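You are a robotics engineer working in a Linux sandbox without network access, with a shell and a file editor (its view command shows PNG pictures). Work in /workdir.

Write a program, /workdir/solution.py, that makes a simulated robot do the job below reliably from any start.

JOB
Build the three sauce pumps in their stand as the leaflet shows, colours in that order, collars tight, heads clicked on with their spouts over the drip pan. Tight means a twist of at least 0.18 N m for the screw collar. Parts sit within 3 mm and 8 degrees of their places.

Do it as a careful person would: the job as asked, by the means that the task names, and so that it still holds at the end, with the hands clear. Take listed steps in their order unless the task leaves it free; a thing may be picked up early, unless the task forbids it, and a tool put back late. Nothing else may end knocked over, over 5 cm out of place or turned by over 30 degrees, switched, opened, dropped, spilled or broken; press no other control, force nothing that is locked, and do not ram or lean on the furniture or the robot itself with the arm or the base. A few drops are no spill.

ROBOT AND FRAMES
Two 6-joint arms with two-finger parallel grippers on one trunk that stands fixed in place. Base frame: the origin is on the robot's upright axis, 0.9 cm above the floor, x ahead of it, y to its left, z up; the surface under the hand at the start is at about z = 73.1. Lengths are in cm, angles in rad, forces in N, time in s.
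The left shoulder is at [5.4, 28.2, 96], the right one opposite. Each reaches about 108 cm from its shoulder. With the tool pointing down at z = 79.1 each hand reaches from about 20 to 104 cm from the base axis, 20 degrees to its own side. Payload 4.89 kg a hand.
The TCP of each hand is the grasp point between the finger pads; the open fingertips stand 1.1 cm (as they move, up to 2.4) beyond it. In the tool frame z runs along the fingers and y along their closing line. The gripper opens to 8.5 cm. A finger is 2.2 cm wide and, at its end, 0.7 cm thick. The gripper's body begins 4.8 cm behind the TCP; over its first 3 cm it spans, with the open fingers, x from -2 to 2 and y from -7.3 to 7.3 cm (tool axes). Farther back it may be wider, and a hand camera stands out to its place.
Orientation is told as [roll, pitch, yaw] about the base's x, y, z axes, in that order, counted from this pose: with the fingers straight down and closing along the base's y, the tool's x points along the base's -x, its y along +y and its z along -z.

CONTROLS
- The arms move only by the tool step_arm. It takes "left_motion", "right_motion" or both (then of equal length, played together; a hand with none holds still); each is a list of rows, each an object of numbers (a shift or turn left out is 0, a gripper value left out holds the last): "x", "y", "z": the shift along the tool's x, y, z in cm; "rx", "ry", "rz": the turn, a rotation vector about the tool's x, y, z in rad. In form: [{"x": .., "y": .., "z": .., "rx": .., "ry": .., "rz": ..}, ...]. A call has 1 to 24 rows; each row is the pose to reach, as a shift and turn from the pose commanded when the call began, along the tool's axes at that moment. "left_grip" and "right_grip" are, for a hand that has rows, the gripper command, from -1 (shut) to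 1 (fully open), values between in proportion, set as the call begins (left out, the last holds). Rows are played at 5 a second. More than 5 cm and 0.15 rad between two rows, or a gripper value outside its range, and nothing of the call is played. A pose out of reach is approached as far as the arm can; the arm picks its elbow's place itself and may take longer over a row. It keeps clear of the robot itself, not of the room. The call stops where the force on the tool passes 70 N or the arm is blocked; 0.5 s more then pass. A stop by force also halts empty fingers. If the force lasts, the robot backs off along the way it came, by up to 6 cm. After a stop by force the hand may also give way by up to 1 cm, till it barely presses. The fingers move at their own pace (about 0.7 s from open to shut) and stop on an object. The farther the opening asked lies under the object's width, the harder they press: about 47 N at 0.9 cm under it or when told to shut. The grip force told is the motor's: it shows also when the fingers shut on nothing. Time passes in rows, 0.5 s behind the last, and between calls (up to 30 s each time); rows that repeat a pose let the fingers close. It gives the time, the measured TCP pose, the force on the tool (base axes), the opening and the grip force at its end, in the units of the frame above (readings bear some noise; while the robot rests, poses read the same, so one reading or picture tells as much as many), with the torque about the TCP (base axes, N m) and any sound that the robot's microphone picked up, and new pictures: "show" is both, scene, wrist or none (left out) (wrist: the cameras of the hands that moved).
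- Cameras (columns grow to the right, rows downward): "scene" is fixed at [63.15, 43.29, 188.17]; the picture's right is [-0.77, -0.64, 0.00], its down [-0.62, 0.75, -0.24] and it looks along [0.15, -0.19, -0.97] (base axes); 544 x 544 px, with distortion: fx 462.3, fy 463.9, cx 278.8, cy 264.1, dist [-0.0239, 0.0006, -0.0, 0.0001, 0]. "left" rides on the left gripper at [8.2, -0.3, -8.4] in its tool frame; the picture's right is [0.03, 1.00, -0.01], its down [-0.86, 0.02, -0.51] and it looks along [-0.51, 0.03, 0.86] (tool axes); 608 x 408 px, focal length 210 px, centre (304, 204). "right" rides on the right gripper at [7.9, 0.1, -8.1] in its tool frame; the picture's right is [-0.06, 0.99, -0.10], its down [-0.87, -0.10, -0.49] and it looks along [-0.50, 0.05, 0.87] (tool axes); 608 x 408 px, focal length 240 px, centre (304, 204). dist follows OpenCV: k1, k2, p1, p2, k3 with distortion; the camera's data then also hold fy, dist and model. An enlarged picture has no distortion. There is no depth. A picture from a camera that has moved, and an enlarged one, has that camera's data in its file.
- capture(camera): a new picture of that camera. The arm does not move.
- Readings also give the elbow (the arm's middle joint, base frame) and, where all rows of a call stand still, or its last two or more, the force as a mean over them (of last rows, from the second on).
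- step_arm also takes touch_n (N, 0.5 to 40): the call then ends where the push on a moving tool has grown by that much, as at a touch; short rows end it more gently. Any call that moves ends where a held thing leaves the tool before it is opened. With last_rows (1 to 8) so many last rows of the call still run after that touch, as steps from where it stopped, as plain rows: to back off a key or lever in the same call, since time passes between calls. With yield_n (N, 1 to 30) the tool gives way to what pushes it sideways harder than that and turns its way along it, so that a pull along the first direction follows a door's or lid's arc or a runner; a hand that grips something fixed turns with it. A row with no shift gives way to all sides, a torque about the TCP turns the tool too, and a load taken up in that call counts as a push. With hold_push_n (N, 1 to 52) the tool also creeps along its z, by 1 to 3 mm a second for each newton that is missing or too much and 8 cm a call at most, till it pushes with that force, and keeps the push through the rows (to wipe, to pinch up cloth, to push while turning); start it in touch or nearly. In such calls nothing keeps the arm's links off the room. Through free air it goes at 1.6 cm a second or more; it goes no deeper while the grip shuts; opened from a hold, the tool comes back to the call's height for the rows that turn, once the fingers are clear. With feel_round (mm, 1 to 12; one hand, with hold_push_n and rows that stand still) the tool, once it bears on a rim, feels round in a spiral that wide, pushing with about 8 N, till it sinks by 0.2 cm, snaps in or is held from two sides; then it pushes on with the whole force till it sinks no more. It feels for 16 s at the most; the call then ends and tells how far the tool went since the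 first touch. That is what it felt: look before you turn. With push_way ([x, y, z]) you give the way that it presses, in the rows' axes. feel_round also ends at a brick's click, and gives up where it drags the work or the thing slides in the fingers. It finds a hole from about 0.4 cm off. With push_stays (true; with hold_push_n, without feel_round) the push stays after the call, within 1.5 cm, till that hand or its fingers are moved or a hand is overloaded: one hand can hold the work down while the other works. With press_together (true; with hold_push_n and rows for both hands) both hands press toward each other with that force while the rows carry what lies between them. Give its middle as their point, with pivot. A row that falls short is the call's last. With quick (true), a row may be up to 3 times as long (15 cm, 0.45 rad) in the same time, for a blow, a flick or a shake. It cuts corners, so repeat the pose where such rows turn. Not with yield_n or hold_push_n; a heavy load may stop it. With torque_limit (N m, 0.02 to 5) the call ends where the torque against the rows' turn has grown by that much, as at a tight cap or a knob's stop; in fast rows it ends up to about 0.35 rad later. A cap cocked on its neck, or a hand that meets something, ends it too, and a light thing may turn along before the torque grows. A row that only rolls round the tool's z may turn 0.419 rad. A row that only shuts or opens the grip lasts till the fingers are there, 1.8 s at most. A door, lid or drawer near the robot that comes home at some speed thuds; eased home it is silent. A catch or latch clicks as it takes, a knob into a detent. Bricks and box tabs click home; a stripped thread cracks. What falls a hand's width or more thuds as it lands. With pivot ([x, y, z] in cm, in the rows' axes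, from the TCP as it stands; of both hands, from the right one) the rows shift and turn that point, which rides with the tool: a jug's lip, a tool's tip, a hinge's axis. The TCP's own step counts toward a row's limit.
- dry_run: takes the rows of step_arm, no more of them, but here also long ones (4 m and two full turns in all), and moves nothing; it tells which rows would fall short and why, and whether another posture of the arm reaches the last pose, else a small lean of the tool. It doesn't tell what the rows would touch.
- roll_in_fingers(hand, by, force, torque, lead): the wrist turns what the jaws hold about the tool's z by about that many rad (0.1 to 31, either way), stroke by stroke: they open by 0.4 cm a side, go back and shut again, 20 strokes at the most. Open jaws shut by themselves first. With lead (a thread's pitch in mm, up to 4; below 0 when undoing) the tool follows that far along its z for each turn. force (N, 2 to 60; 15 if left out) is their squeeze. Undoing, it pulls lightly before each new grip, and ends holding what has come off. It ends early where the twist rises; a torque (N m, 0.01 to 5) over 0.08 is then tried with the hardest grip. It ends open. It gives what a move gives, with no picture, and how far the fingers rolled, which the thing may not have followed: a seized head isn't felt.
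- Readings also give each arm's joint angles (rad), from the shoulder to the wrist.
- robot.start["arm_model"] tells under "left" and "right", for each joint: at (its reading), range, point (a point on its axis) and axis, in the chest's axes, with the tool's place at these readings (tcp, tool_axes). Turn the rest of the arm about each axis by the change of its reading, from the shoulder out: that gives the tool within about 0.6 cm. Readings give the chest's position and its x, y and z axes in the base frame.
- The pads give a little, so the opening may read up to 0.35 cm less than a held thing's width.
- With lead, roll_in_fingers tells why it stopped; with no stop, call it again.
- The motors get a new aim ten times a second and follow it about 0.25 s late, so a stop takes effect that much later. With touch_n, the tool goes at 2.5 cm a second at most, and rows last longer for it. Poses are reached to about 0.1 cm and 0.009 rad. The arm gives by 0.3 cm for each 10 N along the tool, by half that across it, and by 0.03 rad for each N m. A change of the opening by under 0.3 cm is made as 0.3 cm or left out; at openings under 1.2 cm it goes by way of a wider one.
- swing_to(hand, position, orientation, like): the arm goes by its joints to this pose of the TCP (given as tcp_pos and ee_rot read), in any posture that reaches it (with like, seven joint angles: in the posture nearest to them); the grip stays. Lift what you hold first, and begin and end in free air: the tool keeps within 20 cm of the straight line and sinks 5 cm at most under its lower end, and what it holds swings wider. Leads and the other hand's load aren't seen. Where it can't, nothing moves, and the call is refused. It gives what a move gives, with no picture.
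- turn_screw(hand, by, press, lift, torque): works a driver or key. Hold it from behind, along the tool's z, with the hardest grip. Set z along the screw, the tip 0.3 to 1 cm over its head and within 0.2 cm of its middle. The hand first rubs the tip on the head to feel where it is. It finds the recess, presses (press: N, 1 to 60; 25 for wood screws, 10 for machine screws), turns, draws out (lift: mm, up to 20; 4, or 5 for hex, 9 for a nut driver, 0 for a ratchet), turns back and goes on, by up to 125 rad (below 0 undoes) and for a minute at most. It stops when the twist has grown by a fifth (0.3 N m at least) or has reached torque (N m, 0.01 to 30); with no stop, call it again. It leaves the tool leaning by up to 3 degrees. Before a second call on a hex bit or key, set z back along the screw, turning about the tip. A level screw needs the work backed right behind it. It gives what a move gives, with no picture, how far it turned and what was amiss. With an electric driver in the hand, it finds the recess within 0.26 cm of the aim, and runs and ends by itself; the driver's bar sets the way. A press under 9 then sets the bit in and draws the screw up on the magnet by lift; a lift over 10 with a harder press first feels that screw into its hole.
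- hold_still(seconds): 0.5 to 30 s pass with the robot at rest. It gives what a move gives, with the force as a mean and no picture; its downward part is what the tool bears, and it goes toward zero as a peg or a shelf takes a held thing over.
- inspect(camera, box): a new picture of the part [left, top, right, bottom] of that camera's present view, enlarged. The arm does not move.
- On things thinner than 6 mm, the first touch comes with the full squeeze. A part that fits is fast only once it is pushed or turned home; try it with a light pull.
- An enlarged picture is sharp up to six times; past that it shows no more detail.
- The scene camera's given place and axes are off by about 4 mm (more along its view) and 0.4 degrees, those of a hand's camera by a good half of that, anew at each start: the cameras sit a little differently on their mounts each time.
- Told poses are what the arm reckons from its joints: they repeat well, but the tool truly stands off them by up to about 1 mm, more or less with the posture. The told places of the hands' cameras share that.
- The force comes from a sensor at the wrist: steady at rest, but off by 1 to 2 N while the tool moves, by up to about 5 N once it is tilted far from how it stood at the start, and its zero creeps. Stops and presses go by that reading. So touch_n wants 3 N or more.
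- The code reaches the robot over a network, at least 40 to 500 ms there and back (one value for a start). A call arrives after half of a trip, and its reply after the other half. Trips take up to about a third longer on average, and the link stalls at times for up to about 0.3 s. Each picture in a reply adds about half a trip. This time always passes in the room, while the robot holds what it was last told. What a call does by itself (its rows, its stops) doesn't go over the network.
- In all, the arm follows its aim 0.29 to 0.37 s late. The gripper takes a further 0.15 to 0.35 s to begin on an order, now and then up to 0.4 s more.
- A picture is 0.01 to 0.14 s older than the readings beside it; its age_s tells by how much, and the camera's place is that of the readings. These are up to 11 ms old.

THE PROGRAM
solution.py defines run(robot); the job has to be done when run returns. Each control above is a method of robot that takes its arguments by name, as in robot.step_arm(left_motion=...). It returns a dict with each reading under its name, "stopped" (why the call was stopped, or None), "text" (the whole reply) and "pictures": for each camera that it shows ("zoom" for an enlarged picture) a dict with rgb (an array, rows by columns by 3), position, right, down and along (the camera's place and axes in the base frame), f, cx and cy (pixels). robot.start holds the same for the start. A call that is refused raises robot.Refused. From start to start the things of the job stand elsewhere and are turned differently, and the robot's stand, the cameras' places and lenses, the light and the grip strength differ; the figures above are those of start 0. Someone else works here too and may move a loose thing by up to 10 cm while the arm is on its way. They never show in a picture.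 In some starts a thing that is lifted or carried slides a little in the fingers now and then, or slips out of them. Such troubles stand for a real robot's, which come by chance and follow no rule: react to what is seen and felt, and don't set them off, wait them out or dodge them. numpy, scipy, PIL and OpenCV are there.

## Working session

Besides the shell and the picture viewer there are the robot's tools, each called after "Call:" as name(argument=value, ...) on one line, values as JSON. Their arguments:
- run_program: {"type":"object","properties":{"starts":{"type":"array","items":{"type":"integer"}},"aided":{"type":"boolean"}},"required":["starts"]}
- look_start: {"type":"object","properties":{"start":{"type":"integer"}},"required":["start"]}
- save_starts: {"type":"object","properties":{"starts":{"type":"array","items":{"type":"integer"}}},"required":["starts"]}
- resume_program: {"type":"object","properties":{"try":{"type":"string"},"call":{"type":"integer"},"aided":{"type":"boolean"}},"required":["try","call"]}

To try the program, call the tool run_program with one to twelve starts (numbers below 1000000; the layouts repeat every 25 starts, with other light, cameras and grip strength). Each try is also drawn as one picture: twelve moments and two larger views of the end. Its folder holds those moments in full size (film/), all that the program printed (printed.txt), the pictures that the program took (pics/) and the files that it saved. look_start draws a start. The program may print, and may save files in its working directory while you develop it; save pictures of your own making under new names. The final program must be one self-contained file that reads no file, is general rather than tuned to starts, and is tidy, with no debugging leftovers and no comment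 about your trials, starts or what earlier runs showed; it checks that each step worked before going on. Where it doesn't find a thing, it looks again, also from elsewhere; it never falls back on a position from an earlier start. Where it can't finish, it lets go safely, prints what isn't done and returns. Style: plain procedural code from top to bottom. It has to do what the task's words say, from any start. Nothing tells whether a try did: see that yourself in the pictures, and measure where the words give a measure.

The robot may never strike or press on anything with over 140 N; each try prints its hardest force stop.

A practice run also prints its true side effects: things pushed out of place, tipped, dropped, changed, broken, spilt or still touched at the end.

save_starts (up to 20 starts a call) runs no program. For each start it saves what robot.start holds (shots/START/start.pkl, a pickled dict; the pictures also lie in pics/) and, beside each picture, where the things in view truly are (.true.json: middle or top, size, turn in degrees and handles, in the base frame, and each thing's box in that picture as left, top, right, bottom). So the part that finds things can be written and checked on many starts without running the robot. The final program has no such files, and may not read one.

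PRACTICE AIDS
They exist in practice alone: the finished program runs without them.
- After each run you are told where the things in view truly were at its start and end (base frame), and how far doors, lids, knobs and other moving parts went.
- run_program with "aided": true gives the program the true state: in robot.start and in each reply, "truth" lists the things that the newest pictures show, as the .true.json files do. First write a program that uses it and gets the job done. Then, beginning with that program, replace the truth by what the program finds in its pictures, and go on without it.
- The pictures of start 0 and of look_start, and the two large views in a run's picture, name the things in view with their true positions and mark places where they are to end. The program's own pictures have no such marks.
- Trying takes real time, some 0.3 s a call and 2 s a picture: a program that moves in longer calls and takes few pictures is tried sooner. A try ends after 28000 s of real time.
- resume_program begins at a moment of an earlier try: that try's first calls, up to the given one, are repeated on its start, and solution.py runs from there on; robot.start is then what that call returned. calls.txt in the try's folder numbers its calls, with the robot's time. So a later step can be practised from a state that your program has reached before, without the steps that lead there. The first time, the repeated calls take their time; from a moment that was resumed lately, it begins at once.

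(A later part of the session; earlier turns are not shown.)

View /workdir/tmp/a.png

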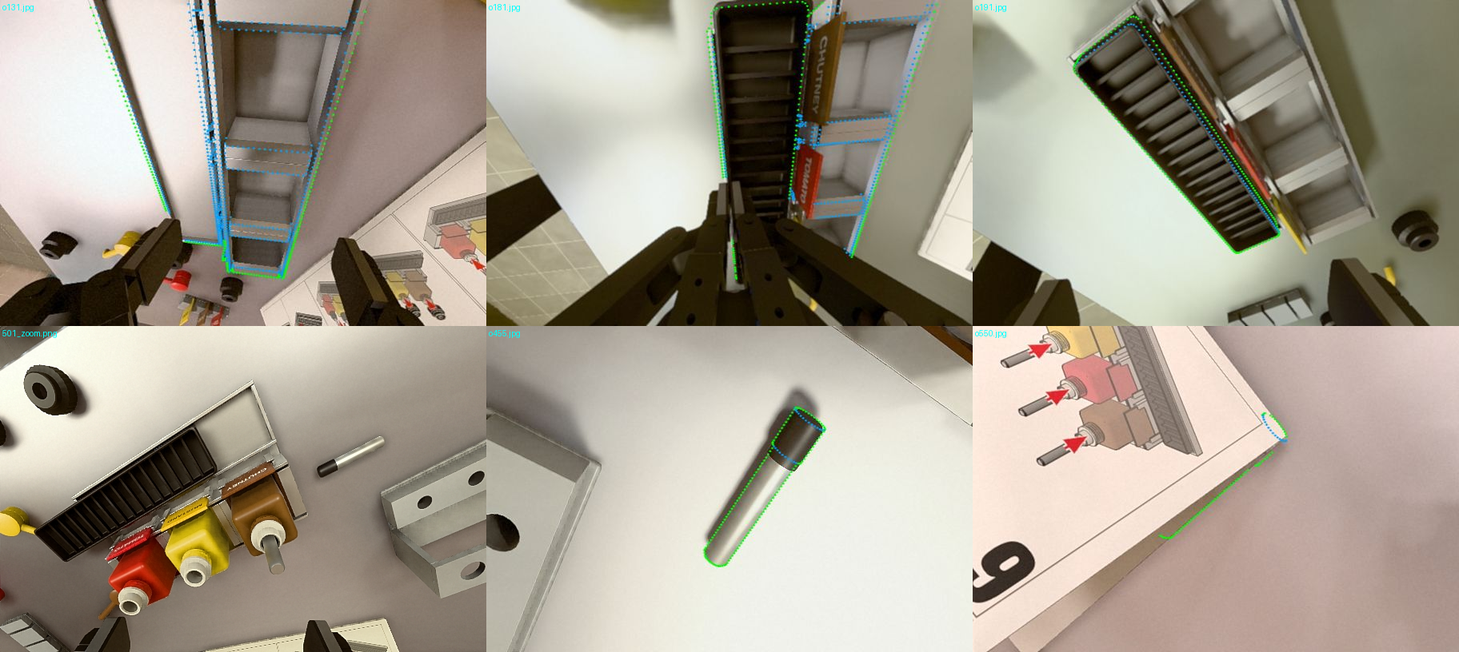

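```bash
cd /workdir && wc -l src/*.py && cat src/00_head.py src/10_frames.py src/20_solids.py src/25_things.py
```

```text
   20 src/00_head.py
   58 src/10_frames.py
  122 src/20_solids.py
  191 src/25_things.py
  121 src/30_arms.py
  178 src/40_vision.py
  241 src/45_search.py
  239 src/50_plan.py
  306 src/60_look.py
  167 src/70_carry.py
  282 src/80_job.py
   17 src/x1.py
    4 src/x7.py
    8 src/x8.py
    8 src/x9.py
   91 src/z_log.py
 2053 total
"""Build three sauce pumps in their stand, as the leaflet shows.

The hand cameras survey the table, and every thing is found by fitting the edges of its
shape to the pictures. The stand is set where both arms reach it. Each part is then looked
at again, picked up, measured in the fingers, put in under force control and checked.
Lengths are in cm, angles in rad, forces in N. A pose is a 4 x 4 matrix.
"""

import math
from functools import cache
from types import SimpleNamespace

import cv2
import numpy as np
from scipy.spatial import ConvexHull, cKDTree
from scipy.spatial.transform import Rotation


class Mishap(RuntimeError):
    """Something went amiss that another attempt may put right."""


# ----------------------------------------------------------------------------
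# Frames
# ----------------------------------------------------------------------------

def frame(axes, place):
    pose = np.eye(4)
    pose[:3, :3], pose[:3, 3] = axes, place
    return pose


def shift(x=0.0, y=0.0, z=0.0):
    return frame(np.eye(3), (x, y, z))


def spin(x=0.0, y=0.0, z=0.0):
    """The pose that turns by this rotation vector."""
    return frame(cv2.Rodrigues(np.array([x, y, z], float))[0], (0, 0, 0))


def turn_of(pose):
    """The rotation vector of a pose."""
    return Rotation.from_matrix(pose[:3, :3]).as_rotvec()


def yaw_of(pose):
    return math.atan2(pose[1, 0], pose[0, 0])


def inverse(pose):
    return frame(pose[:3, :3].T, -pose[:3, :3].T @ pose[:3, 3])


def apply(pose, points):
    return np.asarray(points, float) @ pose[:3, :3].T + pose[:3, 3]


def length(vector):
    return float(np.linalg.norm(vector))


def unit(vectors):
    return vectors / (np.linalg.norm(vectors, axis=-1, keepdims=True) + 1e-12)


def apart(one, two):
    """The distance and the angle between two poses."""
    return length(one[:3, 3] - two[:3, 3]), length(turn_of(inverse(one) @ two))


def turns(count):
    """So many even turns about z."""
    return np.array([spin(z=math.tau * k / count) for k in range(count)])


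UP = np.array([0.0, 0.0, 1.0])
DOWN = spin(y=math.pi)


# ----------------------------------------------------------------------------
# Shapes: convex solids, with points along their edges and over their skin
# ----------------------------------------------------------------------------

def box(x0, x1, y0, y1, z0, z1):
    return [(x, y, z) for x in (x0, x1) for y in (y0, y1) for z in (z0, z1)]


def ring(radius, z, x=0.0, y=0.0, sides=32):
    angles = np.arange(sides + 1) * math.tau / sides
    return [(x + radius * math.cos(a), y + radius * math.sin(a), z) for a in angles]


def lathe(*profile):
    """The corners of a round solid with this profile of (radius, z)."""
    return [point for radius, z in profile for point in ring(radius, z)]


def rounded(half_x, half_y, radius, *profile):
    """The corners of a box with rounded sides and this profile of (inset, z)."""
    return [(sx * (half_x - radius + (radius - inset) * math.cos(a)),
             sy * (half_y - radius + (radius - inset) * math.sin(a)), z)
            for inset, z in profile for sx in (-1, 1) for sy in (-1, 1)
            for a in np.linspace(0, math.pi / 2, 5)]


def rod(start, end, radius):
    """The corners of a round bar that lies in the plane x = 0."""
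    across = np.cross(unit(np.subtract(end, start)), (1.0, 0.0, 0.0))
    return [np.add(tip, (x, 0, 0)) + y * across
            for tip in (start, end) for x, y, _ in ring(radius, 0, sides=16)]


def depth_outside(planes, points):
    """How far points lie outside a convex solid at least; negative inside."""
    return (points @ planes[:, :3].T + planes[:, 3]).max(axis=1)


def thinned(points, spacing):
    """One point of each cell of this size."""
    return points[np.unique((points / spacing).round(), axis=0, return_index=True)[1]]


def skin_of(hull):
    """Points all over the faces of a convex hull."""
    points = []
    for corners in hull.points[hull.simplices]:
        steps = np.linspace(0, 1, 2 + int(length(np.ptp(corners, axis=0)) / 0.3))
        a, b = (part.ravel() for part in np.meshgrid(steps, steps))
        points.append(np.column_stack([a, b, 1 - a - b])[a + b < 1.001] @ corners)
    return np.concatenate(points)


def make_shape(solids, marks=(), spacing=0.25):
    """Sample solids, and lines (points, face normal) that are drawn on them."""
    hulls = [ConvexHull(corners) for corners in solids]
    planes = [np.unique(hull.equations.round(6), axis=0) for hull in hulls]
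    edges = [(a, b, normal, normal, True, -1)
             for line, normal in marks for a, b in zip(line, line[1:])]
    for owner, hull in enumerate(hulls):
        for face, neighbours in enumerate(hull.neighbors):
            for corner, other in enumerate(neighbours):
                one, two = hull.equations[face, :3], hull.equations[other, :3]
                if other > face and one @ two < 0.99999:
                    a, b = hull.points[np.delete(hull.simplices[face], corner)]
                    edges.append((a, b, one, two, one @ two < 0.7, owner))
    rows = []
    for a, b, one, two, sharp, owner in edges:
        way = np.subtract(b, a)
        count = max(1, round(length(way) / spacing))
        rows += [(*(a + way * (k + 0.5) / count), *way / count, *one, *two, sharp, owner)
                 for k in range(count)]
    rows = np.array(rows)
    for owner, solid in enumerate(planes):
        buried = depth_outside(solid, rows[:, :3]) < 0.004
        rows = rows[~buried | (rows[:, 13] == owner) | (rows[:, 13] < 0)]
    corners = np.concatenate(solids)
    middle = (np.min(solids[0], axis=0) + np.max(solids[0], axis=0)) / 2
    return SimpleNamespace(
        scale=1.0, solids=solids, planes=planes, corners=corners, middle=middle,
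        size=np.linalg.norm(corners - middle, axis=1).max(),
        skin=thinned(np.concatenate([rows[:, :3], *map(skin_of, hulls)]), 0.35),
        at=rows[:, 0:3], way=rows[:, 3:6], one=rows[:, 6:9], two=rows[:, 9:12],
        sharp=rows[:, 12] > 0)


def sized(shape, scale):
    """A shape at this scale of its design."""
    factor = scale / shape.scale
    changed = {name: getattr(shape, name) * factor
               for name in ("scale", "size", "corners", "middle", "skin", "at", "way")}
    changed["solids"] = [np.multiply(corners, factor) for corners in shape.solids]
    changed["planes"] = [planes * (1, 1, 1, factor) for planes in shape.planes]
    return SimpleNamespace(**{**vars(shape), **changed})


def crossings(shape, points, eye):
    """Which sight lines pass through a shape before their point, and which behind it."""
    before = np.zeros(len(points), bool)
    behind = np.zeros(len(points), bool)
    for planes in shape.planes:
        here = points @ planes[:, :3].T + planes[:, 3]
        change = here - (planes[:, :3] @ eye + planes[:, 3])
        part = here / np.where(np.abs(change) < 1e-9, 1e-9, change)
        enter = np.where(change > -1e-9, part, -np.inf).max(axis=1)
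        leave = np.where(change <= -1e-9, part, np.inf).min(axis=1)
        before |= (enter < leave) & (leave > 0) & (enter < 1)
        behind |= (enter < leave) & (leave <= 0)
    return before, behind


def outline(shape, eye):
    """Which edge points of a shape are seen from eye, and which of those lie on its rim."""
    sight = eye - shape.at
    one = (shape.one * sight).sum(axis=1) > 0
    two = (shape.two * sight).sum(axis=1) > 0
    index = np.flatnonzero((one != two) | (one & shape.sharp))
    lifted = shape.at[index] + 0.01 * unit(shape.one[index] + shape.two[index])
    hidden, backed = crossings(shape, lifted, eye)
    return index[~hidden], ((one != two)[index] & ~backed)[~hidden]


# ----------------------------------------------------------------------------
# The things, at their design size; the true scale is measured on the stand
# ----------------------------------------------------------------------------

SIGNS = (-1, 1)
POCKETS = (-8.0, 0.0, 8.0)
RACK_HOLES = (-5.5, 0.0, 5.5)
SLOTS = (-3.5, 0.0, 3.5)
SHEET = shift(z=0.5) @ spin(x=math.pi / 3)


def stand_shape():
    """x runs to the right as seen from the tray, y from the tray to the pockets."""
    solids = [box(-12.5, 12.5, -7.6, 7.6, 0, 0.5), box(-12.5, 12.5, -7.6, -7.27, 0.5, 1.55),
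              box(-12.5, 12.5, -1.65, -1.3, 0.5, 1.55)]
    wall = ((3.4, 0.5), (3.4, 5.0), (3.1, 5.0), (2.8, 4.2), (2.8, 0.5))
    divider = ((2.78, 0.5), (2.78, 4.2), (3.1, 5.0), (4.9, 5.0), (5.22, 4.2), (5.22, 0.5))
    end = ((10.78, 0.5), (10.78, 4.2), (11.1, 5.0), (12.5, 5.0), (12.5, 0.5))
    lip = ((-0.28, 0.5), (-0.28, 3.7), (-0.51, 4.2), (-0.56, 4.2), (-0.56, 0.5))
    for sign in SIGNS:
        solids.append([(x, 3.55 + sign * y, z) for x in (-12.5, 12.5) for y, z in wall])
        solids += [[(sign * x, y, z) for y in (0.75, 6.35) for x, z in profile]
                   for profile in (divider, end)]
        solids.append(box(sign * 12.1, sign * 12.5, -7.27, -1.65, 0.5, 1.55))
        for middle in POCKETS:
            solids.append(box(middle + sign * 3.1, middle + sign * 3.4, -0.28, 0.15, 0.5, 4.2))
            solids.append([(middle + sign * x, y, z) for x in (2.6, 3.4) for y, z in lip])
    solids += [box(middle - 3.1, middle + 3.1, -0.28, 0.15, 0.5, 2.7) for middle in POCKETS]
    return make_shape(solids, spacing=0.35)


def plate_shape():
    return make_shape([box(-3, 3, -0.15, 0.15, 0, 4.2)], spacing=0.15)


def plates_shape():
    """What shows of the three name plates in their block."""
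    return make_shape([box(-3, 3, y - 0.15, y + 0.15, 1.75, 4.75) for y in sorted(SLOTS, key=abs)])


def pan_shape():
    return make_shape([rounded(11.92, 2.62, 0.45, (0.2, 0), (0, 0.2), (0, 2.0))], spacing=0.35)


def bottle_shape():
    body = rounded(2.69, 2.69, 0.63, (0.61, 0), (0.32, 0.09), (0.09, 0.35), (0, 0.7),
                   (0, 8.84), (0.05, 9.08), (0.18, 9.29), (0.38, 9.42), (0.61, 9.47))
    neck = lathe((1.57, 9.47), (1.57, 11.0), (1.47, 11.1))
    return make_shape([body, neck], [(ring(1.14, 11.1), UP)])


def barrel_shape():
    return make_shape([lathe((0.375, 5.56), (1.05, 6.8), (1.05, 9.55)),
                       lathe((0.375, 0), (0.375, 5.56)), lathe((1.56, 9.55), (1.56, 9.9)),
                       lathe((1.05, 9.9), (1.05, 11.1))], [(ring(0.78, 11.1), UP)])


def plunger_shape():
    return make_shape([lathe((0.6, 1.6), (0.6, 7.35), (0.48, 7.5)),
                       lathe((0.72, 0), (0.72, 1.6))], spacing=0.15)


def collar_shape():
    return make_shape([lathe((2.08, 0), (2.08, 1.77), (1.48, 2.05)),
                       lathe((1.48, 2.05), (1.48, 3.0), (1.38, 3.1))], [(ring(0.65, 3.1), UP)])


def head_shape():
    """The spout points along -y."""
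    return make_shape([lathe((1.48, 1.04), (1.59, 2.43), (0.95, 2.6), (0.1, 2.7)),
                       lathe((1.48, 0), (1.48, 1.04)), rod((0, -1, 1.74), (0, -6.52, 1.74), 0.43),
                       rod((0, -6.52, 1.74), (0, -7.36, 0.64), 0.4)])


def rack_shape():
    """The plungers stand along x; the tall bridge lies toward +y."""
    solids = [box(-9, 9, -2.27, 8.5, 0, 0.5), box(-9, 9, -2, 2, 0.5, 3),
              box(-9, 9, 3.5, 8.5, 9.7, 10.2)]
    solids += [box(sign * 9, sign * 8.3, 3.5, 8.5, 0.5, 9.7) for sign in SIGNS]
    holes = [(ring(radius, z, x, y, 16), UP)
             for x in RACK_HOLES for radius, y, z in ((0.825, 0, 3), (1.2, 6, 10.2))]
    return make_shape(solids, holes, spacing=0.4)


def block_shape():
    """The slotted block in which the name plates stand."""
    teeth = [box(-2.48, 2.48, sign * near, sign * far, 0.55, 1.75)
             for sign in SIGNS for near, far in ((0.2, 3.3), (3.7, 5.45))]
    return make_shape([box(-2.48, 2.48, -5.45, 5.45, 0, 0.55)] + teeth)


def leaflet_shape():
    """A board that leans back toward +y, with the lines between its panels."""
    lines = [((x, 0.8, 0), (x, 27.5, 0)) for x in np.linspace(-20.5, 20.5, 6)]
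    lines += [((-20.5, y, 0), (20.5, y, 0)) for y in (0.8, 14.15, 27.5)]
    return make_shape([apply(SHEET, box(-21.5, 21.5, 0, 30.7, -0.1, 0))],
                      [(apply(SHEET, line), SHEET[:3, 2]) for line in lines], spacing=0.8)


def pads_shape(opening):
    """The two finger pads, in the tool frame."""
    tip, half = fingertip(opening), opening / 2
    profile = [(1.1, tip - 3.74)] + [(0.6 + 0.5 * math.cos(a), tip - 0.5 + 0.5 * math.sin(a))
                                     for a in np.linspace(0, math.pi / 2, 6)]
    return make_shape([[(side * x, sign * y, z) for side in SIGNS for x, z in profile
                        for y in (half, half + 0.665)] for sign in SIGNS],
                      [([(1.1, sign * (half + 0.15), tip - back) for back in (0.5, 3.74)],
                        (1, 0, 0)) for sign in SIGNS], spacing=0.15)


# For each kind: its shape, its tint, how many turns about z look alike (0: any), and the ways
# it rests on the table, as (tilt about x, turn about its own z), the steadiest first.
STANDING, LYING, UPSIDE_DOWN = (0, 0), (math.pi / 2, 0), (math.pi, 0)
KINDS = {
    "pan": (pan_shape, "black", 2, [STANDING]),
    "stand": (stand_shape, "grey", 1, [STANDING]),
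    "leaflet": (leaflet_shape, "white", 1, [STANDING]),
    "rack": (rack_shape, "grey", 1, [STANDING]),
    "bottle": (bottle_shape, "vivid", 4, [STANDING, LYING]),
    "plate": (plate_shape, "vivid", 2, [LYING, STANDING, (math.pi / 2, math.pi / 2)]),
    "plates": (plates_shape, "vivid", 2, [STANDING]),
    "block": (block_shape, "any", 2, [STANDING]),
    "head": (head_shape, "vivid", 1, [STANDING, (1.53, 1.42), (1.53, -1.42), (3.05, 0), (1, 0)]),
    "collar": (collar_shape, "black", 0, [STANDING, LYING, UPSIDE_DOWN]),
    "barrel": (barrel_shape, "grey", 0, [(1.455, 0)]),
    "plunger": (plunger_shape, "grey", 0, [(1.59, 0)]),
}


@cache
def design(kind):
    return KINDS[kind][0]()


def new_thing(world, kind, pose, hue=None):
    return SimpleNamespace(kind=kind, shape=sized(design(kind), world.scale), tint=KINDS[kind][1],
                           pose=pose, parts=[], hue=hue, colour=None, pump=None, fast=False,
                           home=None)


def place(thing, pose):
    """Give a thing a new pose; the parts that it holds go along."""
    for part in thing.parts:
        place(part, pose @ inverse(thing.pose) @ part.pose)
    thing.pose = pose


def family(thing):
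    """A thing with all that it holds."""
    return [thing] + [member for part in thing.parts for member in family(part)] if thing else []


def detach(world, part):
    for thing in world.things:
        thing.parts = without(thing.parts, part)


def middle_of(thing):
    return apply(thing.pose, thing.shape.middle)


def lowest(thing, pose):
    """The height of a thing's underside in a pose."""
    return min(pose[2, 3], apply(pose, thing.shape.corners)[:, 2].min())


def rests_of(world, thing):
    """The poses in which a thing rests on the table with its middle over the origin."""
    poses = [spin(x=tilt) @ spin(z=turn) @ shift(*-thing.shape.middle)
             for tilt, turn in KINDS[thing.kind][3]]
    return np.array([shift(z=world.table - lowest(thing, pose)) @ pose for pose in poses])


def settle(world, thing):
    """If a thing's pose is nearly one of rest on the table, make it that exactly."""
    ups = (rests_of(world, thing)[:, None] @ turns(KINDS[thing.kind][2] or 360))[..., 2, :3]
    ups = ups.reshape(-1, 3) @ thing.pose[:3, :3].T
    up, middle = ups[ups[:, 2].argmax()], shift(*middle_of(thing))
    pose = middle @ spin(*np.cross(up, UP)) @ inverse(middle) @ thing.pose
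    if up[2] > 0.997 and abs(lowest(thing, pose) - world.table) < 0.25:
        place(thing, shift(z=world.table - lowest(thing, pose)) @ pose)


def all_of(world, kind):
    return [thing for thing in world.things if thing.kind == kind]


def without(things, *left_out):
    return [thing for thing in things if all(thing is not other for other in left_out)]
```

```bash
cd /workdir && cat src/30_arms.py src/40_vision.py
```

```text
# ----------------------------------------------------------------------------
# Arms: reach, bulk and plain moves
# ----------------------------------------------------------------------------

SHOULDER = np.array([6.0, 42.0, 96.0])
UPPER_ARM, FOREARM, WRIST, SIDE_STEP, TOOL = 42.5, 39.2, 10.0, 13.4, 24.2
OPEN = 8.5


def posture(hand, poses):
    """How the arm holds each tool pose: its angles, its stretch and where its joints are."""
    shoulder = SHOULDER * (1, hand.side, 1)
    wrist = poses[..., :3, 3] - TOOL * poses[..., :3, 2]
    x, y, z = np.moveaxis(wrist - shoulder, -1, 0)
    out = np.sqrt(np.maximum(x * x + y * y - SIDE_STEP ** 2, 1.0))
    heading = np.arctan2(y, x) + np.arctan2(hand.side * SIDE_STEP, out)
    ahead = np.stack([np.cos(heading), np.sin(heading), 0 * heading], axis=-1)
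    forward = np.einsum("...i,...ij->...j", ahead, poses[..., :3, :3])
    leftward = np.einsum("...i,...ij->...j", np.cross(UP, ahead), poses[..., :3, :3])
    pitch = np.arctan2(-forward[..., 2], -poses[..., 2, 2])
    lean = np.arcsin(np.clip(leftward[..., 2], -1, 1))
    roll = np.arctan2(-leftward[..., 0], leftward[..., 1])
    out, z = out - WRIST * np.cos(pitch), z + WRIST * np.sin(pitch)
    stretch = np.hypot(out, z)
    rise = np.arctan2(z, out) + np.arccos(np.clip(
        (UPPER_ARM ** 2 + stretch ** 2 - FOREARM ** 2) / (2 * UPPER_ARM * stretch), -1, 1))
    elbow = shoulder + UPPER_ARM * (np.cos(rise)[..., None] * ahead + np.sin(rise)[..., None] * UP)
    cuff = shoulder + out[..., None] * ahead + z[..., None] * UP
    knuckle = cuff - hand.side * SIDE_STEP * np.cross(UP, ahead)
    reached = (stretch > 28) & (stretch < 80.6) & (np.abs(roll) < 2.97) & (np.abs(lean) < 1.1)
    return SimpleNamespace(angles=np.stack([heading, pitch, lean, roll], axis=-1), stretch=stretch,
                           joints=np.stack([elbow, cuff, knuckle, wrist], axis=-2), reached=reached)


def fingertip(opening):
    """How far the fingertips stand beyond the TCP."""
    return math.sqrt(5.715 ** 2 - (opening / 2 - 0.52) ** 2) - 3.21


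def gripper_balls(opening):
    """Balls (x, y, z, radius) that fill the gripper and its camera, in the tool frame."""
    tip, half = fingertip(opening), opening / 2
    finger = [(x, half + 0.42, tip - 0.5, 0.4) for x in (-0.65, 0, 0.65)]
    finger += [(x, half + 0.36, tip - back, 0.4)
               for x in (-0.75, 0, 0.75) for back in (1.0, 1.8, 2.6, 3.4)]
    finger += [(x, half + 0.8, tip - back, 0.55) for x in (-0.55, 0.55) for back in (1.2, 2.1, 3.0)]
    finger += [(x, half + y, tip - back, 0.7)
               for x in (-1.3, 0, 1.3) for y, back in ((0.9, 4.2), (1.8, 4.6), (2.5, 5.1))]
    finger += [(0, half + 1.2, tip - 6.8, 2.2), (0, half / 2 + 2.8, -9.0, 2.4),
               (-1.6, 1.6, -8.4, 2.3), (1.6, 1.6, -8.4, 2.3)]
    body = [(0, 0, -back, 4.6) for back in (11, 14, 17, 20)]
    body += [(-4.4, 0, -11, 2.6), (8.4, 0, -10.2, 3.0), (5.5, 0, -13.5, 2.8)]
    return np.array(finger + [(x, -y, z, radius) for x, y, z, radius in finger] + body)


def note(hand, reply):
    """Keep the readings of a reply."""
    name, hand.reply = hand.name, reply
    hand.clicks += any(sound in reply["text"].partition("heard")[2] for sound in ("snap", "click"))
    axes = Rotation.from_euler("xyz", reply[f"{name}_ee_rot"]).as_matrix()
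    hand.tool = frame(axes, reply[f"{name}_tcp_pos"]) @ DOWN
    hand.force = np.array(reply[f"{name}_contact_force"], float)
    hand.opening = min(reply[f"{name}_grip_width"], OPEN + 0.1)


def between(hand, start, end, step=4.5):
    """Poses along a straight line, turning the way that keeps the wrist in its range."""
    first, last = posture(hand, np.array([start, end])).angles
    count = max(1, math.ceil(apart(start, end)[0] / step))
    while True:
        poses = [start] + [
            frame(Rotation.from_euler("ZYX", angles[:3]).as_matrix(), place)
            @ spin(z=angles[3]) @ DOWN
            for angles, place in zip(np.linspace(first, last, count + 1)[1:],
                                     np.linspace(start[:3, 3], end[:3, 3], count + 1)[1:])]
        widest = max(apart(one, two)[1] for one, two in zip(poses, poses[1:]))
        if widest < 0.14:
            return poses[1:]
        count = math.ceil(count * widest / 0.135)


def check_load(hand):
    """Let the load's pose follow the hand, and notice when the fingers have lost it."""
    if hand.load:
        place(hand.load, hand.tool @ hand.hold)
        if (hand.opening < max(hand.width - 0.7, hand.width / 2)
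                or "left the tool" in (hand.reply["stopped"] or "")):
            kind, hand.load = hand.load.kind, None
            raise Mishap(f"the {kind} slipped out of the fingers")


def play(hand, poses, opening=None, **guard):
    """Move through poses; tell whether the move ran to its end."""
    if opening is not None:
        guard[f"{hand.name}_grip"] = float(np.clip(2 * opening / OPEN - 1, -1, 1))
    for first in range(0, len(poses), 24):
        batch = poses[first:first + 24]
        steps = [inverse(hand.aim) @ pose for pose in batch]
        rows = [dict(zip(("x", "y", "z", "rx", "ry", "rz"),
                         map(float, (*step[:3, 3], *turn_of(step))))) for step in steps]
        note(hand, hand.robot.step_arm(**{f"{hand.name}_motion": rows}, **guard))
        lag = inverse(batch[-1]) @ hand.tool
        distance, angle = apart(batch[-1], hand.tool)
        trust = 1.0 if hand.reply["stopped"] or distance > 0.12 or angle > 0.012 else 0.25
        hand.aim = batch[-1] @ shift(*trust * lag[:3, 3]) @ spin(*trust * turn_of(lag))
        check_load(hand)
        if hand.reply["stopped"]:
            return False
    return True


def move(hand, pose, step=4.5, **guard):
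    """Move straight to a pose and settle there."""
    return play(hand, between(hand, hand.aim, pose, step) + [pose], **guard)


def set_opening(hand, opening):
    """Drive the fingers to an opening and wait till they stand."""
    play(hand, [hand.aim] * 6, opening)


# ----------------------------------------------------------------------------
# Vision: fit the edges of a shape to pictures
# ----------------------------------------------------------------------------

# How far a fit may shift (cm) and turn (rad) something along and about x, y, z.
FIXED = (0, 0, 0, 0, 0, 0)
ON_TABLE = (1.0, 1.0, 0.02, 0.002, 0.002, 0.3)
LOOSE = (1.0, 1.0, 0.1, 0.03, 0.03, 0.3)
UPRIGHT = (1.0, 1.0, 0.5, 0, 0, 0.2)
IN_FINGERS = (0.15, 0.03, 0.15, 0.01, 0.04, 0.02)
IN_PLACE = (0.3, 0.3, 0.03, 0, 0, 0.01)
SEATED = (0.15, 0.15, 0.3, 0.003, 0.003, 0.1)
FREE = (0.5, 0.5, 0.5, 0.05, 0.05, 0.1)
CAMERA_PLAY = (0.02, 0.02, 0.02, 0.006, 0.006, 0.006)


def camera_of(picture):
    return picture.tool @ picture.hand.mount


def pixels_of(picture, seen):
    """The pixels of points that are given in the camera's frame."""
    return seen[..., :2] / np.maximum(seen[..., 2:], 0.3) * picture.f + picture.centre


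def sample(image, pixels):
    """The values of an image at an array (rows, columns, 2) of pixels; 0 outside it."""
    return cv2.remap(image, pixels.astype(np.float32), None, cv2.INTER_LINEAR)


def blot(mask, pixels):
    cv2.fillConvexPoly(mask, cv2.convexHull(pixels.round().astype(np.int32)), 0)


def ramp(values, low, high):
    return np.clip((values - low) / (high - low), 0, 1)


def tinted(colours, tint):
    """How well colours, told against the grey around, go with a tint: 0 to 1."""
    red, blue, light = colours[..., 0], colours[..., 2], colours.max(axis=-1)
    vivid = ramp((red - blue) / (red + 0.5), 0.22, 0.36)
    black = ramp(light, 0.7, 0.4) * (1 - vivid)
    return {"vivid": vivid, "black": black, "white": ramp(colours.min(axis=-1), 0.9, 1.3),
            "grey": (1 - vivid) * ramp(light, 0.2, 0.45), "any": 1 + 0 * red}[tint]


def make_picture(hand, shot):
    """A picture with its slopes, its colours against the grey around, and its free part."""
    picture = SimpleNamespace(hand=hand, tool=hand.tool, f=shot["f"], rgb=shot["rgb"],
                              centre=np.array([shot["cx"], shot["cy"]], np.float32) - 0.5)
    tip, half = fingertip(hand.opening), hand.opening / 2
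    hiding = [box(-2.2, 2.2, -4, 4, -7.5, -5.9)]
    for sign in SIGNS:
        hiding += [box(-1.15, 1.15, sign * (half - 0.04), sign * (half + 0.85), -3, tip + 0.05),
                   box(-0.9, 0.9, sign * half, sign * (half + 1.6), -3, tip - 0.4),
                   box(-1.6, 1.6, sign * (half + 0.1), sign * (half + 3.3), -5, tip - 3.7),
                   box(-2.1, 2.1, sign * half, sign * (half + 3.3), -7, tip - 4.6)
                   + box(-2.1, 2.1, sign * 0.5, sign * 4, -7.5, -7)]
    picture.free = np.ones(shot["rgb"].shape[:2], np.float32)
    for corners in hiding:
        blot(picture.free, pixels_of(picture, apply(inverse(hand.mount), corners)))
    smooth = cv2.GaussianBlur(shot["rgb"].astype(np.float32), (0, 0), 0.9)
    values = smooth[picture.free > 0][::7]
    plain = values[(values.min(axis=1) > 0.55 * values.max(axis=1)) & (values.max(axis=1) > 60)]
    picture.colours = smooth / (np.median(plain if len(plain) > 500 else values, axis=0) + 1)
    picture.slopes = [cv2.Sobel(smooth, cv2.CV_32F, *order, scale=1 / 8)
                      for order in ((1, 0), (0, 1))]
    return picture


def edges_in_view(thing, picture, others):
    """The edge points of a thing that a picture should show."""
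    camera = camera_of(picture)
    index, rim = outline(thing.shape, apply(inverse(thing.pose), camera[:3, 3]))
    points = apply(thing.pose, thing.shape.at[index])
    seen = apply(inverse(camera), points)
    pixels = pixels_of(picture, seen)
    ways = pixels_of(picture, seen + thing.shape.way[index] @ thing.pose[:3, :3].T
                     @ camera[:3, :3]) - pixels
    shown = (sample(picture.free, pixels[None])[0] > 0.99) & (seen[:, 2] > 2)
    sights = unit(points - camera[:3, 3])
    for other in others:
        passing = np.linalg.norm(np.cross(middle_of(other) - camera[:3, 3], sights), axis=1)
        near = np.flatnonzero(shown & (passing < other.shape.size))
        if other is not thing and len(near):
            into = inverse(other.pose)
            shown[near] = ~crossings(other.shape, apply(into, (points - 0.15 * sights)[near]),
                                     apply(into, camera[:3, 3]))[0]
    normals = unit(ways[:, ::-1] * (-1, 1))
    across = np.column_stack([normals, -(normals * seen[:, :2]).sum(axis=1) / seen[:, 2]])
    outward = (thing.shape.one + thing.shape.two)[index] @ thing.pose[:3, :3].T @ camera[:3, :3]
    across *= np.copysign(1, (across * outward).sum(axis=1, keepdims=True))
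    weights = np.minimum(np.linalg.norm(ways, axis=1), 10) * np.where(rim, 0.1, 0.04)
    return SimpleNamespace(points=points[shown], pixels=pixels[shown], normals=across[shown, :2],
                           across=across[shown] @ camera[:3, :3].T, weights=weights[shown],
                           grain=seen[shown, 2] / picture.f, rim=rim[shown])


def edges_nearby(picture, view, reach, tint):
    """Offsets (cm) and strengths of the picture's edges across each edge point of a view."""
    reach = int(np.clip(reach / np.median(view.grain), 4, 45))
    steps = np.arange(-reach, reach + 1.0)
    pixels = view.pixels[:, None] + steps[:, None] * view.normals[:, None]
    slope_x, slope_y = (sample(slopes, pixels) for slopes in picture.slopes)
    x, y = view.normals.T[..., None, None]
    across = np.linalg.norm(slope_x * x + slope_y * y, axis=2)
    along = np.linalg.norm(slope_y * x - slope_x * y, axis=2)[:, 1:-1]
    left, here, right = across[:, :-2], across[:, 1:-1], across[:, 2:]
    peak = (here > left) & (here >= right) & (here > 2 * along)
    offsets = steps[1:-1] + peak * (left - right) / np.minimum(2 * (left + right) - 4 * here, -1e-6)
    strengths = peak * sample(picture.free, pixels)[:, 1:-1] * here ** 2 / (here ** 2 + 25)
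    if tint in ("vivid", "black"):
        inside = sample(picture.colours, pixels[:, 1:-1] - 2.5 * view.normals[:, None])
        strengths *= 1 - 0.9 * view.rim[:, None] * (1 - tinted(inside, tint)) ** 2
    best = np.argsort(-strengths, axis=1)[:, :5]
    return (np.take_along_axis(offsets, best, 1) * view.grain[:, None],
            np.take_along_axis(strengths, best, 1))


def levers(view, pivot):
    """How far each edge point moves across its edge for a shift and turn in a pivot's axes."""
    return np.hstack([view.across @ pivot[:3, :3],
                      np.cross(view.points - pivot[:3, 3], view.across) @ pivot[:3, :3]])


def fit(thing, pictures, others=(), play=ON_TABLE, doubt=0.4, pivot=None, growth=0, mount=FIXED):
    """Move a thing onto its edges in the pictures; tell what share of them is there.

    doubt is how far off it may be. Its size may change by growth, and the camera's place on
    the hand by mount. The thing moves in the axes of pivot, or else in the base's.
    """
    stiffness = 1 / (np.array([*play, growth, *mount]) + 1e-6) ** 2
    moved = np.zeros(13)
    for spread in [*np.geomspace(doubt, 0.02, 6), 0.015]:
        axes = shift(*middle_of(thing)) if pivot is None else pivot
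        rows = []
        for picture in pictures:
            view = edges_in_view(thing, picture, others)
            if len(view.points) > 3:
                swell = (view.across * (view.points - thing.pose[:3, 3])).sum(axis=1)
                rows.append((np.column_stack([levers(view, axes), swell,
                                              -levers(view, picture.tool)]),
                             *edges_nearby(picture, view, 3 * spread, thing.tint),
                             view.weights, view.grain))
        if not rows:
            return 0.0
        effects, offsets, strengths, weights, grain = map(np.concatenate, zip(*rows))
        blur = np.hypot(spread, 0.8 * grain)
        step = np.zeros(13)
        for _ in range(6):
            misses = (offsets - (effects @ step)[:, None]) / blur[:, None]
            shares = strengths * np.exp(-0.5 * misses ** 2)
            shares /= shares.sum(axis=1, keepdims=True) + 0.15
            pulls = shares * (weights / (2 * blur) ** 2)[:, None]
            step = np.linalg.solve((effects.T * pulls.sum(axis=1)) @ effects + np.diag(stiffness),
                                   effects.T @ (pulls * offsets).sum(axis=1) - stiffness * moved)
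        moved += step
        place(thing, axes @ shift(*step[:3]) @ spin(*step[3:6]) @ inverse(axes) @ thing.pose)
        thing.shape = sized(thing.shape, thing.shape.scale * (1 + step[6]))
        hand = pictures[0].hand
        hand.mount = shift(*step[7:10]) @ spin(*step[10:]) @ hand.mount
    misses = (offsets - (effects @ step)[:, None]) / np.hypot(0.05, grain)[:, None]
    return float((strengths * np.exp(-0.5 * misses ** 2)).max(axis=1) @ weights / (weights.sum() + 2))


def refit(thing, pictures, others, play, pivot=None):
    """Fit a thing close to where it is thought to be, unless it fits clearly better farther off."""
    start, best, best_pose = thing.pose, -1.0, None
    for doubt in (0.12, 0.35, 0.9):
        place(thing, start)
        share = fit(thing, pictures, others, np.multiply(play, max(1, doubt / 0.3)), doubt, pivot)
        if share > best + 0.04:
            best, best_pose = share, thing.pose
    place(thing, best_pose)
    return best
```

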